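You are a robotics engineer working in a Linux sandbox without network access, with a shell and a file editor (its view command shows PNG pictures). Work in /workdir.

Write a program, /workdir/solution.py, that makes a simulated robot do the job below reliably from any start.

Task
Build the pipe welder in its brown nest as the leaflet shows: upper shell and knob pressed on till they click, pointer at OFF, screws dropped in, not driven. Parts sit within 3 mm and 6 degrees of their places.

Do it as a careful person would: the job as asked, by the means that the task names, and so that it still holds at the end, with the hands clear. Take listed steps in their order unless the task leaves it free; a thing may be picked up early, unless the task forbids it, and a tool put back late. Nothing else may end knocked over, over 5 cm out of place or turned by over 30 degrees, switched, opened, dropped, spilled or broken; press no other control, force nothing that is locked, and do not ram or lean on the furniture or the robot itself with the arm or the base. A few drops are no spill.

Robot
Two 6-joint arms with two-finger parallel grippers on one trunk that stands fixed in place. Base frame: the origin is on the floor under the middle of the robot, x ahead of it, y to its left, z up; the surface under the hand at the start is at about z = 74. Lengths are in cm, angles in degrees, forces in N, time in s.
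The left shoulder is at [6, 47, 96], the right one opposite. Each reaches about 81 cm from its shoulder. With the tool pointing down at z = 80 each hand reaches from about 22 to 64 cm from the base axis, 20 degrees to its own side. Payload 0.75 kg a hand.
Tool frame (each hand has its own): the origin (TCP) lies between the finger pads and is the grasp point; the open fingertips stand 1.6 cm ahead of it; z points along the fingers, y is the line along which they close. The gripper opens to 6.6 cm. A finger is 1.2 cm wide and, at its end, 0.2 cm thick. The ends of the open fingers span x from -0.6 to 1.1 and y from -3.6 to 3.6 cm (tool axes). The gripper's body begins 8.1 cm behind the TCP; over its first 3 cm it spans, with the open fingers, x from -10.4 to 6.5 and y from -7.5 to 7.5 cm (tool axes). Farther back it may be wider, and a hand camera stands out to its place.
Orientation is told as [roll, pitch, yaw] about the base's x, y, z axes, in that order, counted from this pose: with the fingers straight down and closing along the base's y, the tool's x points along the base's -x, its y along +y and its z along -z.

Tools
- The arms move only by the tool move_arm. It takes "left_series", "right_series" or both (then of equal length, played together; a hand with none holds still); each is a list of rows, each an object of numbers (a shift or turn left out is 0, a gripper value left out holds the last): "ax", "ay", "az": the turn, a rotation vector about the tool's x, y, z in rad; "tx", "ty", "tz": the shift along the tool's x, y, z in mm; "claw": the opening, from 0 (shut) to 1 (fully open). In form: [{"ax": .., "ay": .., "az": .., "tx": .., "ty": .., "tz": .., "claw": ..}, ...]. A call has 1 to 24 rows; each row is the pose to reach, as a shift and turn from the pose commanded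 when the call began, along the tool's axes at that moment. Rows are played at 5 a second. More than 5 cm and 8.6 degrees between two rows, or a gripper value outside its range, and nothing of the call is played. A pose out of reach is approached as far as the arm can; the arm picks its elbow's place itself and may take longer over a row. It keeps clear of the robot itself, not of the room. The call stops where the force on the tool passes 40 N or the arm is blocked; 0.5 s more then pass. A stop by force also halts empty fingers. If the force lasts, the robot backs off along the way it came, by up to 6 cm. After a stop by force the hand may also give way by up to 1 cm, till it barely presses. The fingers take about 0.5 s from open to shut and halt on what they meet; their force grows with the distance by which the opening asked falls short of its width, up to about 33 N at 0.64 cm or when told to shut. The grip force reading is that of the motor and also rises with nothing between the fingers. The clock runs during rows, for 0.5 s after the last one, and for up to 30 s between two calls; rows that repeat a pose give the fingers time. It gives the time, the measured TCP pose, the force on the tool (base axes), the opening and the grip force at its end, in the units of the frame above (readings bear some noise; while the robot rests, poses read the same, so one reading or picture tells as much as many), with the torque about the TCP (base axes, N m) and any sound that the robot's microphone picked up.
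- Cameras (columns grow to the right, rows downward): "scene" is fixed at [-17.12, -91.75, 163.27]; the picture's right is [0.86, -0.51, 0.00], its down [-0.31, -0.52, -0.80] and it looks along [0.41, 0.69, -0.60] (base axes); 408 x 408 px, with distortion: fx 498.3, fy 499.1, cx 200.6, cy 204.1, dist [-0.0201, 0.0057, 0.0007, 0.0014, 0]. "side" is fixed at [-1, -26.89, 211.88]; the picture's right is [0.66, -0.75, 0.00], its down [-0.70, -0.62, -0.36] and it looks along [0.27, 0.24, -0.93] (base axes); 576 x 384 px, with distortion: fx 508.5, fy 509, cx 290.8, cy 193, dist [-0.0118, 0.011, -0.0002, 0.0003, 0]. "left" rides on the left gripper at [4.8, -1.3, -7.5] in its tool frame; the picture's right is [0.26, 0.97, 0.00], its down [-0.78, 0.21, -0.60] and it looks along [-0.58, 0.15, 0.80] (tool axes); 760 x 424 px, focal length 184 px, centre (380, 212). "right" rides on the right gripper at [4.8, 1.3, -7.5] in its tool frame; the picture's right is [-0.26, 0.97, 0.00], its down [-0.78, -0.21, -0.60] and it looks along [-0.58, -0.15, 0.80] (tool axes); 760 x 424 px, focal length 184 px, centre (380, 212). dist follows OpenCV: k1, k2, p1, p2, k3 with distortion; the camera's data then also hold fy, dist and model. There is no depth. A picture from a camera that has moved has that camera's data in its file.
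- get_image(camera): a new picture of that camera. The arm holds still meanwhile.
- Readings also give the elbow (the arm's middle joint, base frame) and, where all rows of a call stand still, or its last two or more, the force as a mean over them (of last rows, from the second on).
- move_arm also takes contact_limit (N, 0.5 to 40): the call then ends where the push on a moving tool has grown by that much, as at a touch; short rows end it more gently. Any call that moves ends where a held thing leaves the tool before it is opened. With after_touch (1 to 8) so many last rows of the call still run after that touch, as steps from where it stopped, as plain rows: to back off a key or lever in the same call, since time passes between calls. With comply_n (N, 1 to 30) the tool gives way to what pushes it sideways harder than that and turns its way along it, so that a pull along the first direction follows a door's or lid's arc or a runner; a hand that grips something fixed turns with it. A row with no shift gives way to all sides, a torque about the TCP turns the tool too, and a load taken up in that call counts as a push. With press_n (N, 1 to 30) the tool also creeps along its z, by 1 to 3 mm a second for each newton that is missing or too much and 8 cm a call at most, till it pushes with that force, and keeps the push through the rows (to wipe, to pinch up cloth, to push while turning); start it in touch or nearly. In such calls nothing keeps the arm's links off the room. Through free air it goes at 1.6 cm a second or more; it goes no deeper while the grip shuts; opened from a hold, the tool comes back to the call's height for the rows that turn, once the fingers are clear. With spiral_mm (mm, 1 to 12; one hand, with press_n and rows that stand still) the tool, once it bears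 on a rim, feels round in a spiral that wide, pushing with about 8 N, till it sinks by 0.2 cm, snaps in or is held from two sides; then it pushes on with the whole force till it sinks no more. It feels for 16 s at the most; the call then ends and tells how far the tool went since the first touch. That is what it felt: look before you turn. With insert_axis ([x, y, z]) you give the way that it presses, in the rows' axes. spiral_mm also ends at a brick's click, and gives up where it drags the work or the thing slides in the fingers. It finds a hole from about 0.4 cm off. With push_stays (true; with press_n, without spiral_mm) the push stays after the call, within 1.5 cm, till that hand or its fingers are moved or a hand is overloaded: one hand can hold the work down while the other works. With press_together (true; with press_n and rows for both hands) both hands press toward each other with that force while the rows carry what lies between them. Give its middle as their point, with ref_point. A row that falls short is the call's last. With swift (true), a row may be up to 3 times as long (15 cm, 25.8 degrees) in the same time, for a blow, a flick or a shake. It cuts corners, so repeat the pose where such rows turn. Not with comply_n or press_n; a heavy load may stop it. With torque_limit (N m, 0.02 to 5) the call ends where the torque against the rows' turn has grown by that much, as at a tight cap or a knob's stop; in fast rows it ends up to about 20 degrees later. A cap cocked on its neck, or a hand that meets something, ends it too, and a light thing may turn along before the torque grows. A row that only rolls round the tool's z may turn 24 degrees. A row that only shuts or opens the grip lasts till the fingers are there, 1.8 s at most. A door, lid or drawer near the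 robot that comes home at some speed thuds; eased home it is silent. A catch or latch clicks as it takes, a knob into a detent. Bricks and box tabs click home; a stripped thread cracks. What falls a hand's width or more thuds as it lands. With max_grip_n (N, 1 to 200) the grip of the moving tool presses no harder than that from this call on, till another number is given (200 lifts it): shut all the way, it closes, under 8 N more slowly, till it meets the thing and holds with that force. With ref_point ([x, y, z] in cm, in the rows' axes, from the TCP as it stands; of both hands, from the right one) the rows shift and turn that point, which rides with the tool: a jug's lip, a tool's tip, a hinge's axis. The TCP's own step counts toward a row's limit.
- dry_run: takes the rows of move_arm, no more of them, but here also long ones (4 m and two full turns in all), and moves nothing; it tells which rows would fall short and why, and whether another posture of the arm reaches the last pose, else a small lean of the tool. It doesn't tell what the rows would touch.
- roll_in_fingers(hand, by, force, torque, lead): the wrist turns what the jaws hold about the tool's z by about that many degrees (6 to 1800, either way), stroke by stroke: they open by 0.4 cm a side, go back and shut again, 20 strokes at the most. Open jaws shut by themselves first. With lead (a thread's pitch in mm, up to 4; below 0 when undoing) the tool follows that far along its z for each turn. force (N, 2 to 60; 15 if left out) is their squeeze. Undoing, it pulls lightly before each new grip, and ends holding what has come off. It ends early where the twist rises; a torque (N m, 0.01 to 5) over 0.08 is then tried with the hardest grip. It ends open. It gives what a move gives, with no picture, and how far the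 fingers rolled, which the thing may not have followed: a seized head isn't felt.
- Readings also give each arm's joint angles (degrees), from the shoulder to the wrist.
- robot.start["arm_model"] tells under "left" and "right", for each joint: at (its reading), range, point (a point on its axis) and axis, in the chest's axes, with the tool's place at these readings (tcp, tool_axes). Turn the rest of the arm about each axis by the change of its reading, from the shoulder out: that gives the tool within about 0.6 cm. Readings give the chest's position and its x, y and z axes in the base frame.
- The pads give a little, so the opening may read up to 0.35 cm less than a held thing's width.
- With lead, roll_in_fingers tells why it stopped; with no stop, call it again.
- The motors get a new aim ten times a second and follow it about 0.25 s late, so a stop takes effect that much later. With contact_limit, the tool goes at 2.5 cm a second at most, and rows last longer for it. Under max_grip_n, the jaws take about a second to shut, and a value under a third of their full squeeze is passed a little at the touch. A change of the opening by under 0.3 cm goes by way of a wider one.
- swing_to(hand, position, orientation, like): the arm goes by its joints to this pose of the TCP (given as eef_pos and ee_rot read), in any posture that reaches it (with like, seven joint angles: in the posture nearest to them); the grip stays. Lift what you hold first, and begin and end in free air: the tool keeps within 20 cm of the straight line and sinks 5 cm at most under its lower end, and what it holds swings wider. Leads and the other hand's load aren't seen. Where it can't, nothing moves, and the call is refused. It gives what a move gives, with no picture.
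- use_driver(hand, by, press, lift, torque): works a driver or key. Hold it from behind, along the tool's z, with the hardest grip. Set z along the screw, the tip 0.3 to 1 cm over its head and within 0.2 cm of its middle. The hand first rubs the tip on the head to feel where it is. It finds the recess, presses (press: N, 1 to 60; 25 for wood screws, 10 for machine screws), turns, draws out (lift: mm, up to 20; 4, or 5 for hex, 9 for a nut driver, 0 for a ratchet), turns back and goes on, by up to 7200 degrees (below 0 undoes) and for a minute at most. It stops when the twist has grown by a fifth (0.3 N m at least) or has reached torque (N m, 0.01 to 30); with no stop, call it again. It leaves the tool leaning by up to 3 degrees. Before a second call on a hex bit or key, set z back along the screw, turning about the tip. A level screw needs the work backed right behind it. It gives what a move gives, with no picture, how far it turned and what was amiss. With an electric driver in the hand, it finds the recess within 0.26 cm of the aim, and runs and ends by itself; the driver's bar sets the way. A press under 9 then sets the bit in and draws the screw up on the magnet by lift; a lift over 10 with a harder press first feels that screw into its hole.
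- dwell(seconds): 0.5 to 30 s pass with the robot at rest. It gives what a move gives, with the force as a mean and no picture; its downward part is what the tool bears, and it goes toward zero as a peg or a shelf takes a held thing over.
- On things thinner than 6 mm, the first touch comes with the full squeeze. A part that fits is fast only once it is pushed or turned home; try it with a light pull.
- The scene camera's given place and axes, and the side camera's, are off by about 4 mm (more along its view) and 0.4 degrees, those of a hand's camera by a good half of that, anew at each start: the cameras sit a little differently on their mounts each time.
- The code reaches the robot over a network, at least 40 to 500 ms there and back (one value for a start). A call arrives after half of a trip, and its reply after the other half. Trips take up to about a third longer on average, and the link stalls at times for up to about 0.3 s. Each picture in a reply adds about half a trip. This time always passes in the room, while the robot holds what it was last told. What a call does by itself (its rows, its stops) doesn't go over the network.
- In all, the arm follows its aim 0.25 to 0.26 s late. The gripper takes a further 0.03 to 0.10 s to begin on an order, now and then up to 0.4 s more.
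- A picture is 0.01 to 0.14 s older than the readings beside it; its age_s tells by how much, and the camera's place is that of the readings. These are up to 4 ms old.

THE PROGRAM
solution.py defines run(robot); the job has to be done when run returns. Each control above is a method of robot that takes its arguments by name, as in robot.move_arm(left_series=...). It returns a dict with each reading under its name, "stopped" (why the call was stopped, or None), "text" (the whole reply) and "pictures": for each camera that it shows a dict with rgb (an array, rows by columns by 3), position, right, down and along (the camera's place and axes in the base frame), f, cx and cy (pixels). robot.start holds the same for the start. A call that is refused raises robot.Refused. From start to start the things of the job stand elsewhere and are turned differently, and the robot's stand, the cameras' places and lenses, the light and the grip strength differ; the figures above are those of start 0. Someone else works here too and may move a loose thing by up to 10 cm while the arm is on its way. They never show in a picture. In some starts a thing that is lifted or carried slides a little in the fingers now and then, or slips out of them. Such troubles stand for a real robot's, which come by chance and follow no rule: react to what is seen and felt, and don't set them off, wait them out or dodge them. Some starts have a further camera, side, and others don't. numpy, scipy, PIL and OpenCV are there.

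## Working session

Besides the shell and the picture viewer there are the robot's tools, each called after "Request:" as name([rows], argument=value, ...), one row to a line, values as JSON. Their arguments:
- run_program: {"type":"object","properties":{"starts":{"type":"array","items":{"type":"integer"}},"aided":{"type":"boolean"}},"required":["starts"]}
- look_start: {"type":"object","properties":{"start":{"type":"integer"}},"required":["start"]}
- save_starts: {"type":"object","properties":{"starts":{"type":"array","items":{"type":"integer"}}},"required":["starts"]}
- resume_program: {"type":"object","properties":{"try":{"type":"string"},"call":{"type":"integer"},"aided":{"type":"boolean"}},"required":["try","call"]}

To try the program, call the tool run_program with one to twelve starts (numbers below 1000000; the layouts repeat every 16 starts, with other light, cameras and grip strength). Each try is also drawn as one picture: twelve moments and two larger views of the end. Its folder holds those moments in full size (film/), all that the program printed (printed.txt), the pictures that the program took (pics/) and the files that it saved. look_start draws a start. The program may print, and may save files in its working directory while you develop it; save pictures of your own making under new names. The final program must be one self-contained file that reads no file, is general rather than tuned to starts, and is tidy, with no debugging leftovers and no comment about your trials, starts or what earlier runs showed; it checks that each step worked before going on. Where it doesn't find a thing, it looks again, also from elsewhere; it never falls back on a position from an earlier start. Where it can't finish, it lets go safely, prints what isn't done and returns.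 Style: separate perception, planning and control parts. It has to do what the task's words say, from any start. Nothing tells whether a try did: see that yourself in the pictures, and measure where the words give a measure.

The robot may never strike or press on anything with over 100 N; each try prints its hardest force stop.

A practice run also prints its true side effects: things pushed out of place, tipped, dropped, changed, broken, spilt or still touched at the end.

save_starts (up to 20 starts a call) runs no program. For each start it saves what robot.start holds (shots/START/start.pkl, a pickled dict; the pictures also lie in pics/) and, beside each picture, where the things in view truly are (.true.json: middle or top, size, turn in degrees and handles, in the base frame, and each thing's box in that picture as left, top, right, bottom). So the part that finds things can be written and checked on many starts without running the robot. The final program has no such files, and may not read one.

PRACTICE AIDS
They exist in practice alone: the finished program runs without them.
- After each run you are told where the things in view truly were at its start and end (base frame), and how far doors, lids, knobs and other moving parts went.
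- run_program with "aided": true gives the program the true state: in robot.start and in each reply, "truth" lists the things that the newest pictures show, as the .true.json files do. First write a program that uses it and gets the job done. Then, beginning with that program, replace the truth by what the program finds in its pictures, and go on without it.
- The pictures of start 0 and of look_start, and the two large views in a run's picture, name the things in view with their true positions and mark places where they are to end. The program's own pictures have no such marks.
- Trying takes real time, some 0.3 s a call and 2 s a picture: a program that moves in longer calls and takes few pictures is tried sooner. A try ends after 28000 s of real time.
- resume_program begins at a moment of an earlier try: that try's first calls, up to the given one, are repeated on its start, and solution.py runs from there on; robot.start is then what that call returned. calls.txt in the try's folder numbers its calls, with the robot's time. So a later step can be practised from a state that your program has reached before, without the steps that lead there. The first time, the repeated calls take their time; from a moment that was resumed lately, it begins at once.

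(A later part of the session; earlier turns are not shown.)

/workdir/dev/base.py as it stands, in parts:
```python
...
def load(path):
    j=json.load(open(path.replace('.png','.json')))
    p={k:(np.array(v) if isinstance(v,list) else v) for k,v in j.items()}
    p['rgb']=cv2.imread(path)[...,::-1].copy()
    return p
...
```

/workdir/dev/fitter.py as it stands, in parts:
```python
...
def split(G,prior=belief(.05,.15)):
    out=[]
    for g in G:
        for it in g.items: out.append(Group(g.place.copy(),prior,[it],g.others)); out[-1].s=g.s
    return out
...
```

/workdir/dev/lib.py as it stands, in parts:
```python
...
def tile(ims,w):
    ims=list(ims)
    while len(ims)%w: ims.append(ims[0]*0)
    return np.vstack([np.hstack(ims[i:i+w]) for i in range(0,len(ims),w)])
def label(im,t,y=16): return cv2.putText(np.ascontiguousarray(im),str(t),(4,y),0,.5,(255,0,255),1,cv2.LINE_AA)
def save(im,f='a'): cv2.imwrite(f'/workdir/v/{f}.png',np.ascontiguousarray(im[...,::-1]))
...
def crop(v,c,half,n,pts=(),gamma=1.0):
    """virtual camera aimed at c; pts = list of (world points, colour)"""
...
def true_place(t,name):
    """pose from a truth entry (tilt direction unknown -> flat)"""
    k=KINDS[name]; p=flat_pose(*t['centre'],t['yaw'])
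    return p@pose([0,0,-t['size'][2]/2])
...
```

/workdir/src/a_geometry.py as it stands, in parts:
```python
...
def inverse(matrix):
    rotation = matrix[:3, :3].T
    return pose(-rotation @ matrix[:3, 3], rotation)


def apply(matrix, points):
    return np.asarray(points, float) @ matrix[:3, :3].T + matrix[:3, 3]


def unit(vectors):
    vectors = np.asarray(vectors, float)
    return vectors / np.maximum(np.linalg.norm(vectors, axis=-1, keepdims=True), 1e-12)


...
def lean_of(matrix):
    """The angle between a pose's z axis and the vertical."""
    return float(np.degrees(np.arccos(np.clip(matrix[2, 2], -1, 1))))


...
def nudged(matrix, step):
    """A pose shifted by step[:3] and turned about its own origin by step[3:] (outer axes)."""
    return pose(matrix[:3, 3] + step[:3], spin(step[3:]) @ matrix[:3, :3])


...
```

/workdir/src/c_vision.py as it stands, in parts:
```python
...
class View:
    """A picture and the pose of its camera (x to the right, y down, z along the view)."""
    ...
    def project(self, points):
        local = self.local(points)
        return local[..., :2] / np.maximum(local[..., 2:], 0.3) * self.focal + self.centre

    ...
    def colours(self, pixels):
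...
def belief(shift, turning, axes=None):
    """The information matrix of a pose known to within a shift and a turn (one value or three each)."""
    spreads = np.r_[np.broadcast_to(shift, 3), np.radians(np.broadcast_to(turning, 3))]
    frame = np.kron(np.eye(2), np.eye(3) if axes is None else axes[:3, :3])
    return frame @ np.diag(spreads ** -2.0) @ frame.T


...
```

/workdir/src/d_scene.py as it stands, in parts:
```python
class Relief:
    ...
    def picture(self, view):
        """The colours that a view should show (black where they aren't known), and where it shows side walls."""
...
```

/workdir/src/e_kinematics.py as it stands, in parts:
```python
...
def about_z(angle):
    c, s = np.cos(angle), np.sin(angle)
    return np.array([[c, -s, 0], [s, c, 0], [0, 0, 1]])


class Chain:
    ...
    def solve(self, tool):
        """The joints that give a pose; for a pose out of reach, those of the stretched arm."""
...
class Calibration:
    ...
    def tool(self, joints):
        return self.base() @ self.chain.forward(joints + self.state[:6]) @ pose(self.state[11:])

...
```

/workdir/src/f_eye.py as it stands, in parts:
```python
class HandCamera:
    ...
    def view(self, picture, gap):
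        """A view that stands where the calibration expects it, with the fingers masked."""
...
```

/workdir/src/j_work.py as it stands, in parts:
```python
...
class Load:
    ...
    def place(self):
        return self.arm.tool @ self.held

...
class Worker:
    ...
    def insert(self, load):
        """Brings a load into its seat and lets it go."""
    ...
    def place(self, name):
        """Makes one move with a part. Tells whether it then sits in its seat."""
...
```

```bash
cd /workdir; mkdir -p bak; cp -r src bak/src_0350; cat > dev/dumps.py <<'E'
import sys; sys.path.insert(0,'/workdir/dev')
from lib import *
def load_dump(f):
    d,name,held,gap,side,places,seat,tr=pickle.load(open(f,'rb')); v=View.__new__(View); v.__dict__=d; v.hidden=np.zeros(v.rgb.shape[:2],np.uint8)
    return v,name,held,gap,side,places,seat,tr
if __name__=='__main__':
    ims=[]
    for a in sys.argv[1:]:
        s,k=a.split(':'); v,name,held,gap,side,places,seat,tr=load_dump('/workdir/runs/023_start%s/dumps/%03d.pkl'%(s,int(k)))
        P=v.tool@held; pts=apply(P,[[0,0,0],[0,0,2.6]])
        ims.append(label(crop(v,apply(P,[0,0,1.0]),2.5,300,[(pts,(255,0,0))],.8),a+' '+name+' %.0f'%(180-lean_of(v.tool))))
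    save(tile(ims,5))
E
for s in 0 4 5 7 12; do grep -E " screw [0-9.]+ d[0-9]|VARIANT" runs/023_start$s/log.txt | awk '{printf "%s ", ($3=="VARIANT"? "|V"$4 : $NF)}'; echo; done; python dev/dumps.py 0:1 0:2 0:3 0:4 0:5 0:6 4:1 4:2 4:3 4:13 4:14 4:15 12:1 12:2 12:3 12:4 12:5 12:7 12:8 12:9
```

```text
|V0 |V1 |V2 d1 d2 d3 |V3 d4 d5 d6 d7 d8 d9 d10 d11 d12 d13 d14 |V4 d15 d16 d17 d18 d19 
|V4 d1 d2 d3 d4 d5 d6 d7 d8 d9 d10 d11 d12 |V0 d13 d14 d15 |V1 d16 d17 d18 d19 d20 d21 d22 d23 d24 |V2 d25 d26 d27 d28 |V3 d29 d30 d31 d32 d33 d34 d35 d36 d37 d38 
|V0 d1 d2 d3 d4 d5 d6 d7 d8 d9 d10 d11 d12 |V1 d13 d14 d15 |V2 |V3 d16 d17 d18 d19 d20 d21 d22 d23 d24 d25 d26 |V4 d27 d28 d29 
|V2 |V3 |V4 |V0 d1 d2 d3 d4 d5 d6 d7 d8 d9 |V1 d10 d11 d12 d13 
|V2 |V3 d1 d2 d3 |V4 d4 d5 d6 |V0 d7 d8 d9 d10 d11 |V1 d12 d13 d14 d15 
```

View /workdir/v/a.png

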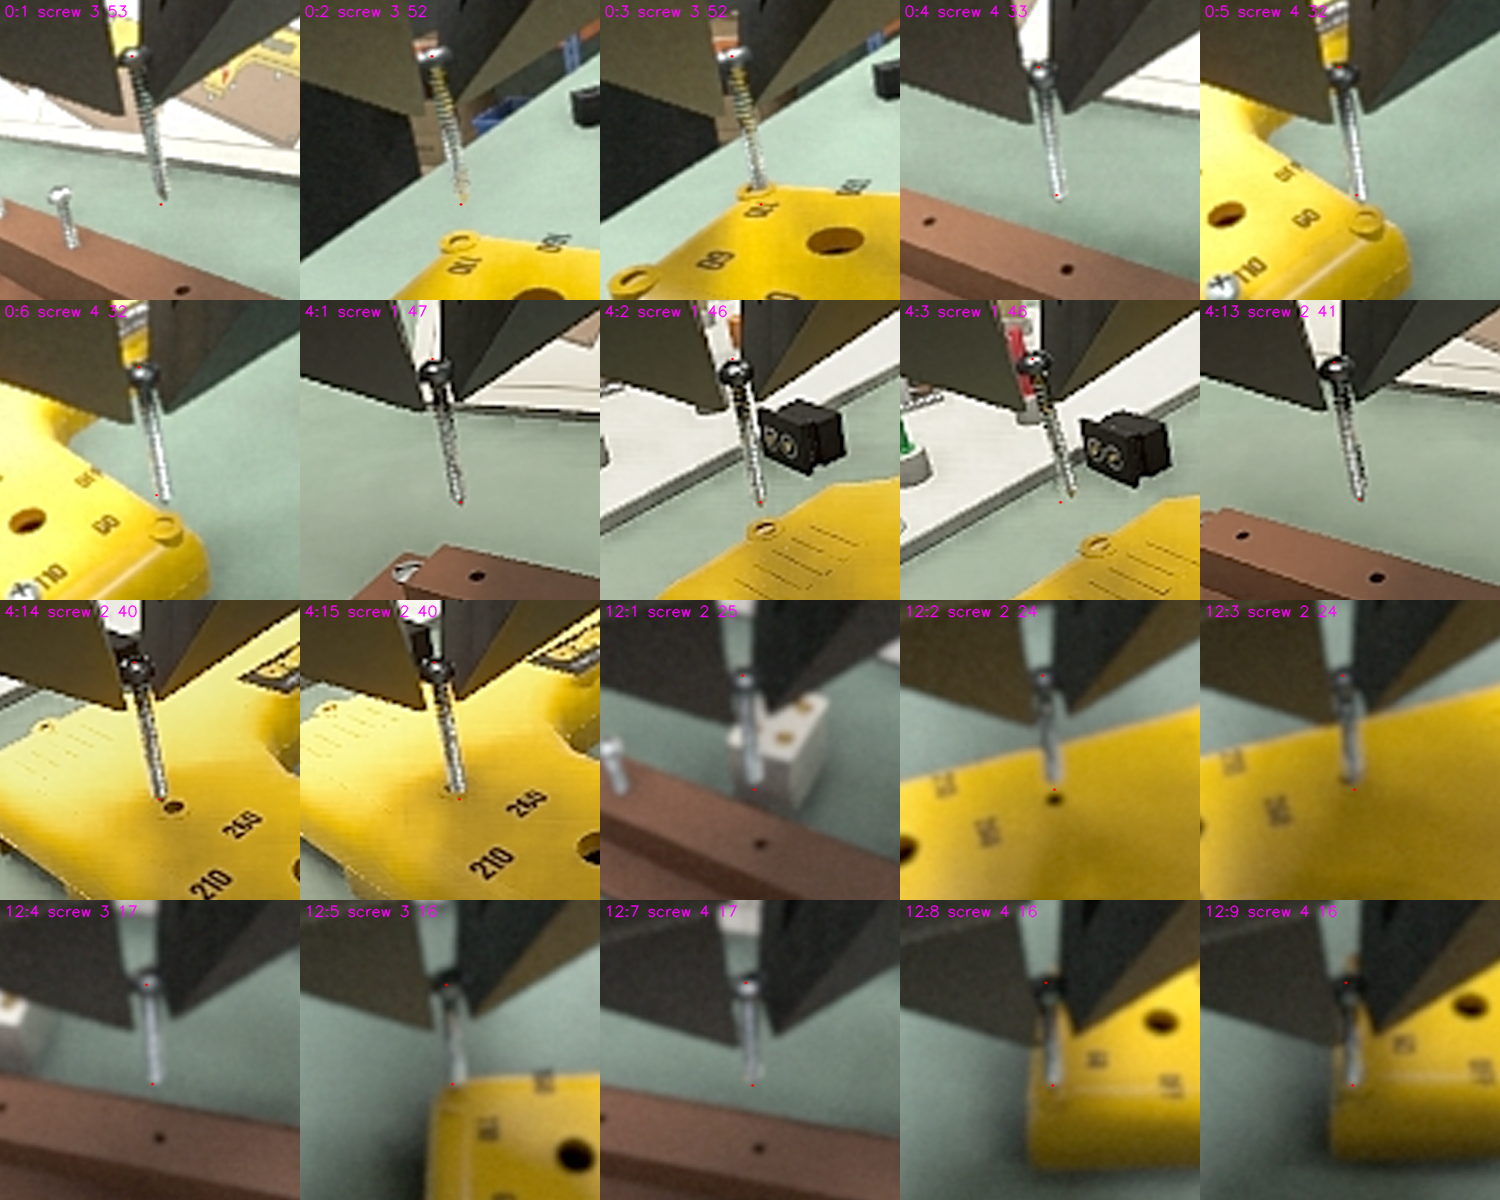

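```bash
cd /workdir; python dev/dumps.py 4:17 4:18 4:19 4:20 4:21 4:22 4:23 4:24 7:2 7:3 7:4 7:5 7:6 7:7 7:8 7:9 5:1 5:2 5:4 5:8; grep TRY runs/023_start4/log.txt | sed -n 12,18p; grep TRY runs/023_start7/log.txt | head -7;  grep "measure upper" runs/023_start7/log.txt | head -9
```

```text
203 c129 TRY screw 3 no (-1.0 1.1 2.3 F2) land (-1.5 2.5 -0.3 F10) 
212 c135 TRY screw 3 no (0.8 0.4 2.7 F2) land (-0.3 1.8 -0.4 F10) 
220 c141 TRY screw 3 no (-1.8 0.3 1.8 F2) land (-1.0 0.9 -0.0 F5) 
229 c147 TRY screw 3 no (1.7 0.1 1.6 F2) land (1.5 0.9 -0.7 F7) 
238 c154 TRY screw 3 IN (0.6 0.8 2.4 F2) land (-0.4 1.3 -1.0 F2) (-0.2 0.9 -3.5 F3) 
246 c161 TRY screw 3 IN (0.1 0.5 2.6 F2) land (-0.4 0.4 -1.8 F1) (-0.2 0.5 -3.0 F3) 
283 c185 TRY screw 4 no (0.7 1.3 2.5 F2) land (-0.1 0.8 0.1 F7) 
105 c53 TRY screw 4 no (-1.8 0.7 2.7 F1) land (-3.1 0.9 -0.6 F6) 
114 c59 TRY screw 4 no (-1.1 0.1 1.3 F2) land (-1.9 -0.4 -0.4 F5) 
123 c65 TRY screw 4 no (2.1 0.5 1.7 F2) land (-0.3 1.6 -0.4 F7) 
132 c71 TRY screw 4 no (1.4 0.4 3.0 F3) land (-1.0 2.0 -1.2 F8) 
137 c75 TRY screw 4 IN (-0.2 -0.5 1.8 F3) land (-0.6 -0.7 -2.6 F2) 
149 c84 TRY screw 4 IN (1.9 -0.4 1.5 F3) land (0.4 -0.2 -2.6 F2) 
188 c109 TRY screw 5 no (0.1 -1.6 1.7 F2) land (-0.1 -1.7 -0.8 F2) (-0.2 -1.4 -1.0 F6) 
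97 c49 measure upper shell 0.57 142 [0.2 -0.2 -0.0|-0.0 -0.0 -0.2] #5
106 c55 measure upper shell 0.49 129 [-0.0 0.0 -0.0|-0.0 -0.0 -0.1] #6
115 c61 measure upper shell 0.52 119 [-0.0 0.0 -0.1|-0.0 -0.0 -0.0] #7
124 c67 measure upper shell 0.52 128 [-0.0 -0.1 -0.0|-0.0 -0.0 -0.1] #8
133 c73 measure upper shell 0.48 132 [-0.1 0.0 -0.1|-0.0 -0.0 -0.0] #9
142 c80 measure upper shell 0.52 127 [0.0 0.1 -0.0|-0.0 -0.0 -0.0] #10
179 c104 measure upper shell 0.38 132 [0.9 0.2 0.0|-0.0 0.0 0.1] #13
189 c111 measure upper shell 0.53 145 [0.4 0.1 0.0|-0.0 -0.0 0.0] #14
```

View /workdir/v/a.png

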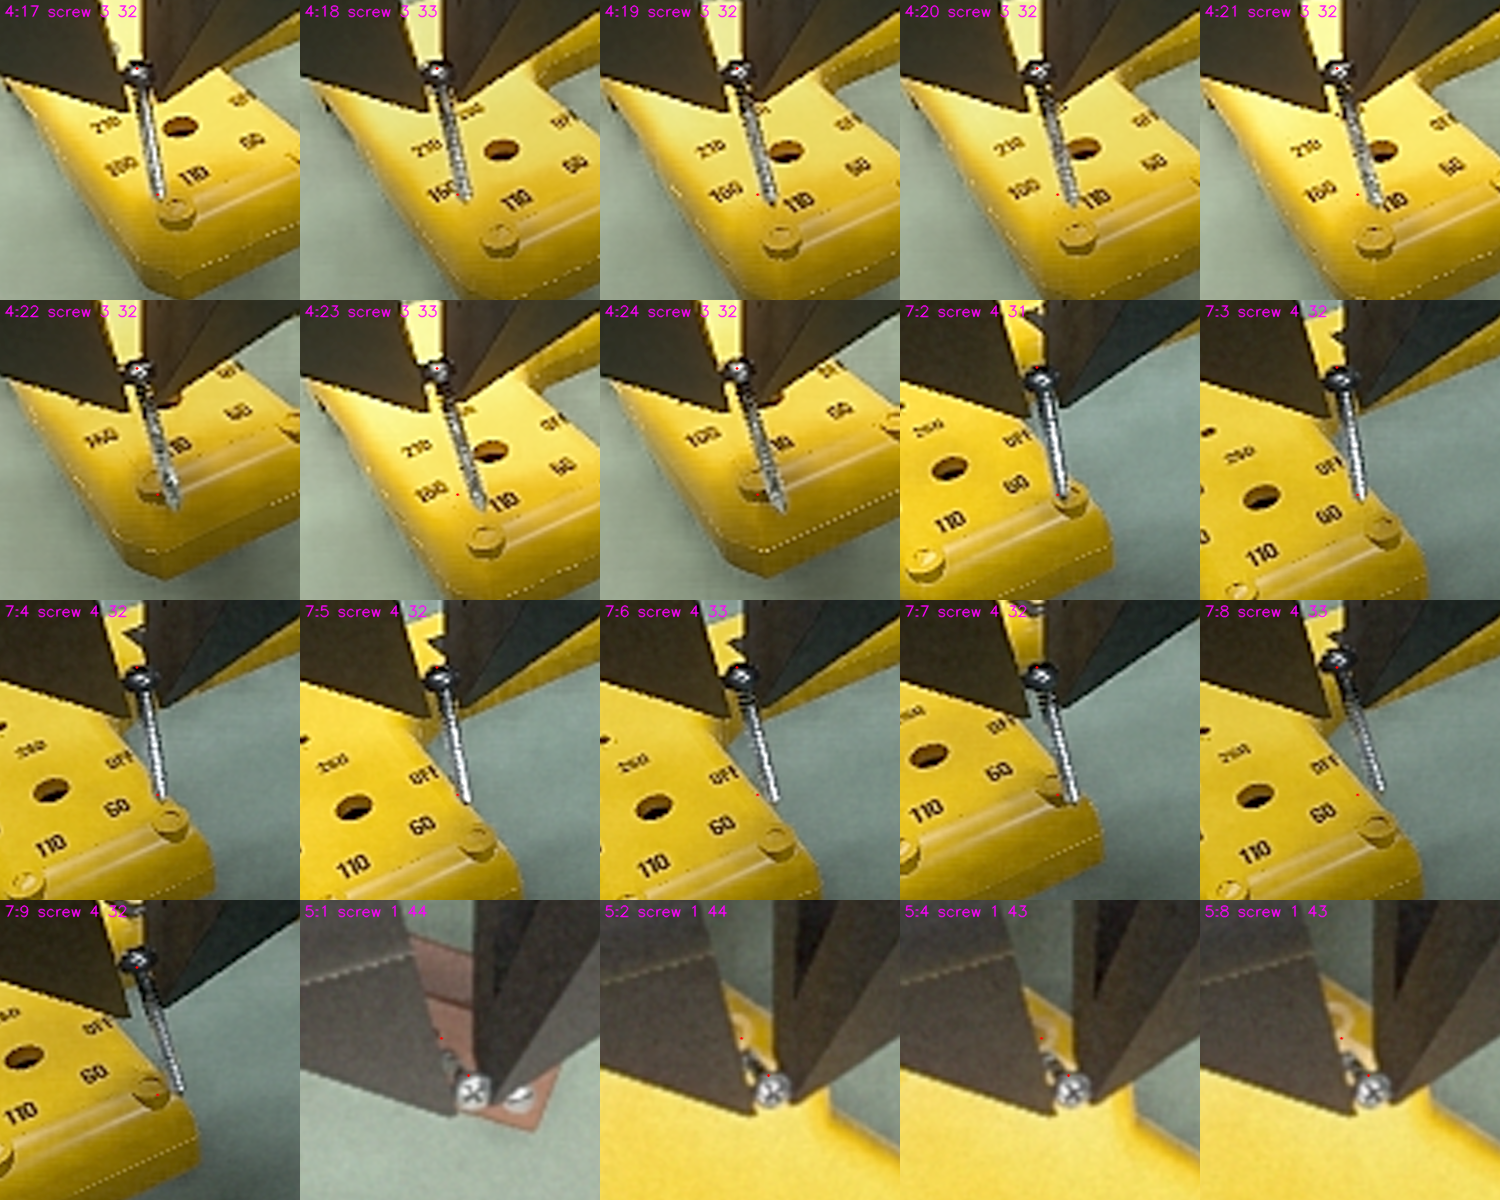

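```bash
cd /workdir; cat > dev/t_screw.py <<'E'
import sys; sys.path.insert(0,'/workdir/dev')
from dumps import *
def strip(v,P):
    axis=P[:3,2]; side=unit(np.cross(axis,apply(P,[0,0,1.3])-v.eye)); up=np.cross(unit(apply(P,[0,0,1.3])-v.eye),side)
    us=np.arange(-.9,2.9,.025); ws=np.arange(-.8,.81,.025)
    pts=apply(P,[0,0,1.3])+(us-1.3)[:,None,None]*up+ws[:,None]*side
    return v.colours(v.project(pts))
ims=[]
for a in sys.argv[1:]:
    s,k=a.split(':'); v,name,held,gap,side,places,seat,tr=load_dump('/workdir/runs/023_start%s/dumps/%03d.pkl'%(s,int(k)))
    im=strip(v,v.tool@held).clip(0,255).astype(np.uint8)[::-1]
    ims.append(label(cv2.resize(im,None,fx=2.3,fy=2.3,interpolation=cv2.INTER_CUBIC),a))
save(tile(ims,10))
E
python dev/t_screw.py 0:1 0:2 0:4 0:5 0:15 0:16 4:1 4:2 4:13 4:14 4:16 4:17 4:20 4:25 4:26 4:29 4:30 5:13 5:14 5:16 5:17 5:27 5:28 7:1 7:2 7:10 7:11 12:1 12:2 12:13
```

```text
(no output)
```

View /workdir/v/a.png

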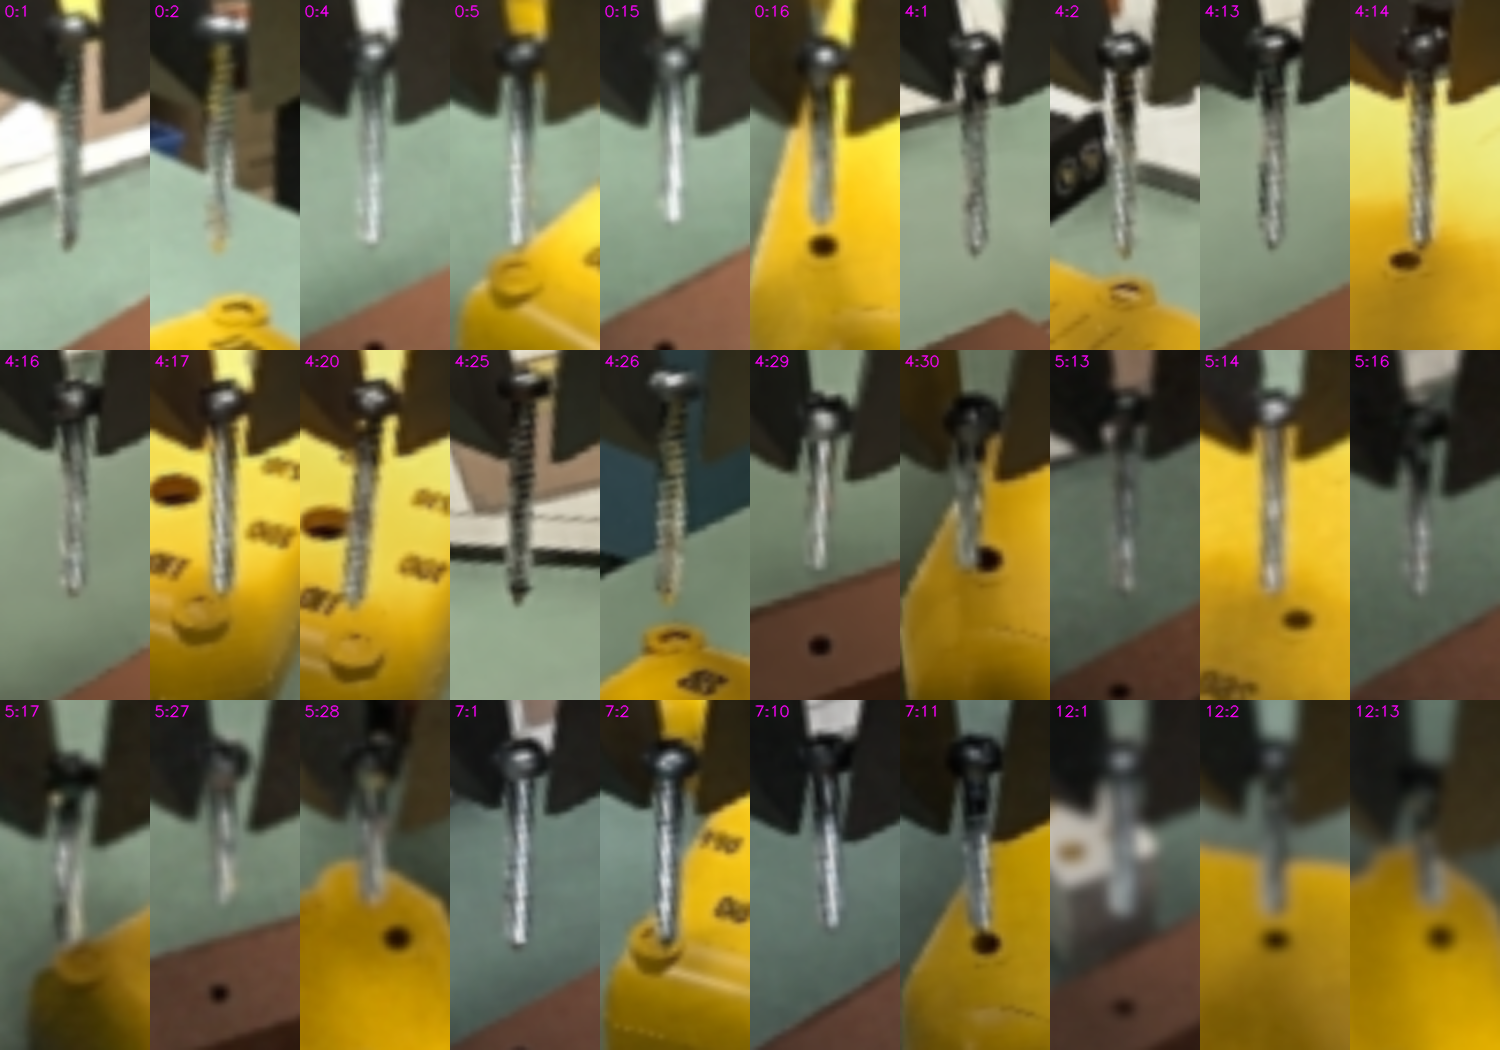

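```bash
cd /workdir; cat > src/dc_screw.py <<'E'


class ScrewSight:
    """A held screw in a picture. It mirrors what is round it, so it is found by its shape alone.

    head and end tell how far its head and the end of its shank lie from where they are expected,
    across the picture and up along the screw.
    """

    STEP = 0.025
    HEAD = np.array([0.0, 0.0, 2.56])

    def __init__(self, view, place, sunk=0.0):
        self.view, self.place = view, place
        ray = unit(apply(place, self.HEAD / 2) - view.eye)
        across = unit(np.cross(place[:3, 2], ray))
        self.axes = np.array([across, np.cross(ray, across)])
        self.slant = float(place[:3, 2] @ self.axes[1])
        self.head, self.head_contrast = self._find_head()
        self.end, self.end_contrast = self._find_end(sunk)

    def _colours(self, point, offsets):
        return self.view.colours(self.view.project(apply(self.place, point) + offsets @ self.axes))

    def _find_head(self):
        """The head shows as a dark oval, with light above it and on both sides of the shank."""
        size = np.array([0.29, 0.29 * np.sqrt(1 - self.slant ** 2) + 0.11 * self.slant])
        rim = np.array([about_z(np.radians(angle))[:2, 0] * size for angle in (70, 90, 110, 230, 310)])
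        rises = np.arange(-0.3, 0.31, self.STEP)
        shifts = np.c_[0 * rises, rises][:, None]
        inside, outside = (np.log(self._colours(self.HEAD, shifts + rim + grow * unit(rim)).mean(2) + 25)
                           for grow in (-0.07, 0.07))
        scores = np.clip(outside - inside, -0.6, 0.6).mean(1) - rises ** 2
        return shifts[scores.argmax(), 0], float(scores.max())

    def _find_end(self, sunk):
        """The shank shows as a band that is unlike what lies to either side of it."""
        span = (self.HEAD[2] - sunk) * self.slant
        rises, sides = np.arange(-1.0, 1.3, self.STEP), np.arange(-0.6, 0.61, self.STEP)
        middles = np.stack(np.broadcast_arrays(sides[:, None] * (1 - rises / (span + self.head[1])), rises), -1)
        left, *inner, right = (self._colours(sunk * UP, middles + [side, 0]) for side in (-0.23, -0.09, 0, 0.09, 0.23))
        blend_way = right - left
        shares = np.clip(np.sum((inner - left) * blend_way, -1) / (np.sum(blend_way ** 2, -1) + 1), 0, 1)
        unlike = np.linalg.norm(inner - left - shares[..., None] * blend_way, axis=-1)
        band = np.sqrt(unlike / (np.linalg.norm(left + right, axis=-1) / 2 + 40)).mean(0)
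        sums = np.cumsum(band, 1)
        beyond, near, far = 10, 12, int(max(span - 0.75, 0.4) / self.STEP)
        ends = np.arange(beyond, len(rises) - 21)
        shank = (sums[:, np.minimum(ends + far, len(rises) - 1)] - sums[:, ends]) / np.minimum(far, len(rises) - 1 - ends)
        step = (sums[:, ends + near] - sums[:, ends]) / near - (sums[:, ends] - sums[:, ends - beyond]) / beyond
        scores = shank + step - 0.15 * (rises[ends] - self.head[1]) ** 2 - 0.1 * sides[:, None] ** 2
        side, end = np.unravel_index(scores.argmax(), scores.shape)
        return middles[side, ends[end]], float(step[side, end])

    def pose(self, doubt, closing):
        """The screw's likeliest pose, if its tip may have swung by so much since it was last measured."""
        pivot = apply(self.place, self.HEAD)
        information = belief(0.06, np.degrees(doubt / self.HEAD[2])) + np.outer(*[np.r_[closing, 0, 0, 0] / 0.02] * 2)
        pull = np.zeros(6)
        for point, offset, noise in ((self.HEAD, self.head, 0.012 / np.clip(self.head_contrast, 0.01, 0.3)),
                                     (np.zeros(3), self.end, 0.005 / np.clip(self.end_contrast, 0.01, 0.15))):
            rows = np.c_[self.axes, np.cross(apply(self.place, point) - pivot, self.axes)] / noise
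            information, pull = information + rows.T @ rows, pull + rows.T @ offset / noise
        return nudged(self.place @ pose(self.HEAD), np.linalg.solve(information, pull)) @ pose(-self.HEAD)
E
cat > dev/t_screw.py <<'E'
import sys; sys.path.insert(0,'/workdir/dev')
from dumps import *
ims=[]
for a in sys.argv[1:]:
    s,k=a.split(':'); v,name,held,gap,side,places,seat,tr=load_dump('/workdir/runs/023_start%s/dumps/%03d.pkl'%(s,int(k)))
    P=v.tool@held; S=ScrewSight(v,P); Q=S.pose(.2,v.tool[:3,1])
    t=min((x for x in tr if x['name']=='shell screw'),key=lambda x:-x['centre'][2]); u=[x for x in tr if x['name']=='upper shell']
    e=''
    if u:
        U=true_place(u[0],'upper shell'); c=apply(places['upper shell']@inverse(U),t['centre']); B=np.array([S.axes[0],np.cross(UP,S.axes[0]),UP])
        e='prior err %s  fit err %s tilt true %d fit %.0f'%(B@(apply(P,[0,0,1.36])-c)*10,B@(apply(Q,[0,0,1.36])-c)*10,t['tilt'],lean_of(Q))
    print(a,'head %.2f (%.2f) end %.2f %.2f (%.2f)'%(S.head[1],S.head_contrast,*S.end,S.end_contrast),e)
    pts=[([apply(P,S.HEAD)+S.head@S.axes,P[:3,3]+S.end@S.axes],(255,0,0))]
    im=crop(v,apply(P,[0,0,1.1]),1.8,340,pts,.8)[:,95:245]; ims.append(label(im,a))
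save(tile(ims,10))
E
python dev/t_screw.py 0:1 0:2 0:4 0:5 0:15 0:16 4:1 4:2 4:13 4:14 4:16 4:17 4:20 4:23 4:26 4:29 4:30 5:13 5:14 5:16 5:17 5:27 5:28 7:1 7:2 7:6 7:8 7:10 7:11 12:1 12:2 12:5 12:8 12:13 0:7 0:9 0:12 4:3 4:8 4:34
```

```text
0:1 head 0.05 (0.24) end -0.02 0.03 (0.31) 
0:2 head -0.20 (0.32) end -0.07 0.00 (0.22) prior err [ 0.185 -1.277 -0.594]  fit err [-0.18  -2.301 -1.576] tilt true 3 fit 7
0:4 head -0.10 (0.31) end -0.08 -0.10 (0.23) 
0:5 head -0.10 (0.41) end 0.16 -0.07 (0.21) prior err [ 0.499 -1.354  0.641]  fit err [ 1.189 -0.93   0.091] tilt true 3 fit 4
0:15 head -0.02 (0.35) end -0.05 0.03 (0.39) prior err [ 2.903  0.451 -0.616]  fit err [ 2.669  0.293 -0.722] tilt true 1 fit 2
0:16 head -0.05 (0.29) end -0.03 -0.40 (0.46) prior err [-0.021 -0.66   0.198]  fit err [-0.189  1.913  0.003] tilt true 1 fit 11
4:1 head -0.17 (0.40) end 0.03 -0.05 (0.26) prior err [-1.237  1.323  1.596]  fit err [-1.139  1.105  0.584] tilt true 4 fit 4
4:2 head -0.17 (0.51) end 0.00 0.68 (0.39) prior err [-0.68   0.912  1.786]  fit err [-0.683 -5.676  3.594] tilt true 3 fit 33
4:13 head -0.07 (0.42) end 0.00 -0.07 (0.26) prior err [2.003 0.403 0.067]  fit err [ 1.991  0.829 -0.418] tilt true 2 fit 0
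4:14 head 0.28 (0.39) end -0.03 -0.05 (0.33) prior err [ 0.055  0.851 -0.091]  fit err [-0.024  1.926  1.536] tilt true 0 fit 9
4:16 head -0.05 (0.15) end 0.03 -0.15 (0.24) prior err [ 2.654 -0.669 -0.038]  fit err [ 2.766  0.363 -0.32 ] tilt true 3 fit 2
4:17 head -0.05 (0.36) end -0.03 -0.07 (0.31) prior err [ 0.557 -0.469 -0.194]  fit err [ 0.426  0.025 -0.491] tilt true 5 fit 1
4:20 head -0.05 (0.31) end -0.25 -0.25 (0.31) prior err [ 1.732 -2.034  0.001]  fit err [ 0.556 -0.281 -0.282] tilt true 11 fit 8
4:23 head -0.05 (0.26) end -0.38 -0.35 (0.31) prior err [ 1.977 -2.953 -1.056]  fit err [ 0.215 -0.49  -1.256] tilt true 17 fit 12
4:26 head -0.22 (0.35) end -0.07 0.75 (0.50) prior err [ 0.352  1.469 -0.174]  fit err [ 0.077 -6.699  3.122] tilt true 3 fit 42
4:29 head -0.02 (0.34) end -0.13 -0.05 (0.32) prior err [-0.393 -1.611 -0.216]  fit err [-0.995 -1.285 -0.317] tilt true 3 fit 3
4:30 head -0.02 (0.48) end 0.21 -0.10 (0.55) prior err [ 0.736 -1.164 -0.412]  fit err [ 1.704 -0.56  -0.504] tilt true 3 fit 5
5:13 head -0.12 (0.23) end -0.05 -0.07 (0.20) 
5:14 head -0.15 (0.23) end -0.03 -0.12 (0.31) 
5:16 head -0.10 (0.32) end -0.11 -0.17 (0.27) prior err [ 1.289 -1.162  0.779]  fit err [ 0.754 -0.017  0.233] tilt true 2 fit 4
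5:17 head -0.20 (0.27) end -0.06 -0.20 (0.26) prior err [ 0.8   -1.745  0.754]  fit err [ 0.486 -0.431 -0.244] tilt true 2 fit 3
5:27 head -0.02 (0.33) end -0.02 0.15 (0.25) prior err [-0.45   0.133 -1.631]  fit err [-0.56  -0.713 -1.651] tilt true 4 fit 5
5:28 head -0.07 (0.19) end 0.29 -0.45 (0.46) prior err [ 0.871  0.463 -0.398]  fit err [ 2.161  3.14  -0.544] tilt true 3 fit 12
7:1 head -0.15 (0.30) end -0.13 -0.10 (0.39) 
7:2 head -0.15 (0.35) end -0.13 -0.15 (0.27) 
7:6 head -0.12 (0.35) end -0.27 -0.17 (0.24) 
7:8 head 0.10 (0.26) end 0.34 0.43 (0.33) 
7:10 head -0.02 (0.44) end 0.05 0.00 (0.38) 
7:11 head -0.05 (0.52) end 0.15 -0.37 (0.53) prior err [-0.273 -1.071  0.31 ]  fit err [0.395 1.366 0.115] tilt true 2 fit 11
12:1 head -0.10 (0.26) end -0.05 0.08 (0.53) 
12:2 head -0.07 (0.35) end 0.00 -0.35 (0.38) prior err [-0.722 -0.922 -0.89 ]  fit err [-0.756  1.314 -1.242] tilt true 3 fit 9
12:5 head 0.00 (0.38) end -0.18 -0.02 (0.35) prior err [ 0.059 -1.512 -2.464]  fit err [-0.76  -1.358 -2.433] tilt true 3 fit 4
12:8 head -0.12 (0.40) end -0.30 0.75 (0.46) prior err [-0.559 -1.056 -0.638]  fit err [-1.942 -5.194 -0.015] tilt true 1 fit 23
12:13 head -0.15 (0.33) end 0.22 -0.60 (0.42) prior err [-0.46  -0.364 -0.088]  fit err [ 0.467  3.114 -0.478] tilt true 2 fit 13
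0:7 head -0.05 (0.32) end -0.13 -0.02 (0.18) prior err [ 0.946 -0.919 -0.561]  fit err [ 0.351 -0.783 -0.829] tilt true 5 fit 2
0:9 head -0.05 (0.32) end -0.28 -0.05 (0.14) prior err [ 1.313 -1.141 -0.164]  fit err [ 0.008 -0.815 -0.402] tilt true 8 fit 5
0:12 head 0.03 (0.21) end -0.47 0.00 (0.14) prior err [ 1.994 -0.82  -0.789]  fit err [-0.176 -0.769 -0.492] tilt true 11 fit 10
4:3 head -0.02 (0.41) end -0.41 0.75 (0.55) prior err [ 1.301  0.738 -0.368]  fit err [-0.454 -5.951  2.393] tilt true 5 fit 33
4:8 head 0.08 (0.47) end -0.28 0.48 (0.40) prior err [ 1.747  0.611 -1.002]  fit err [ 0.493 -3.456  0.62 ] tilt true 7 fit 18
4:34 head 0.23 (0.32) end -0.19 0.05 (0.44) prior err [ 1.198 -1.384 -4.738]  fit err [ 0.376 -1.944 -3.703] tilt true 7 fit 6
```

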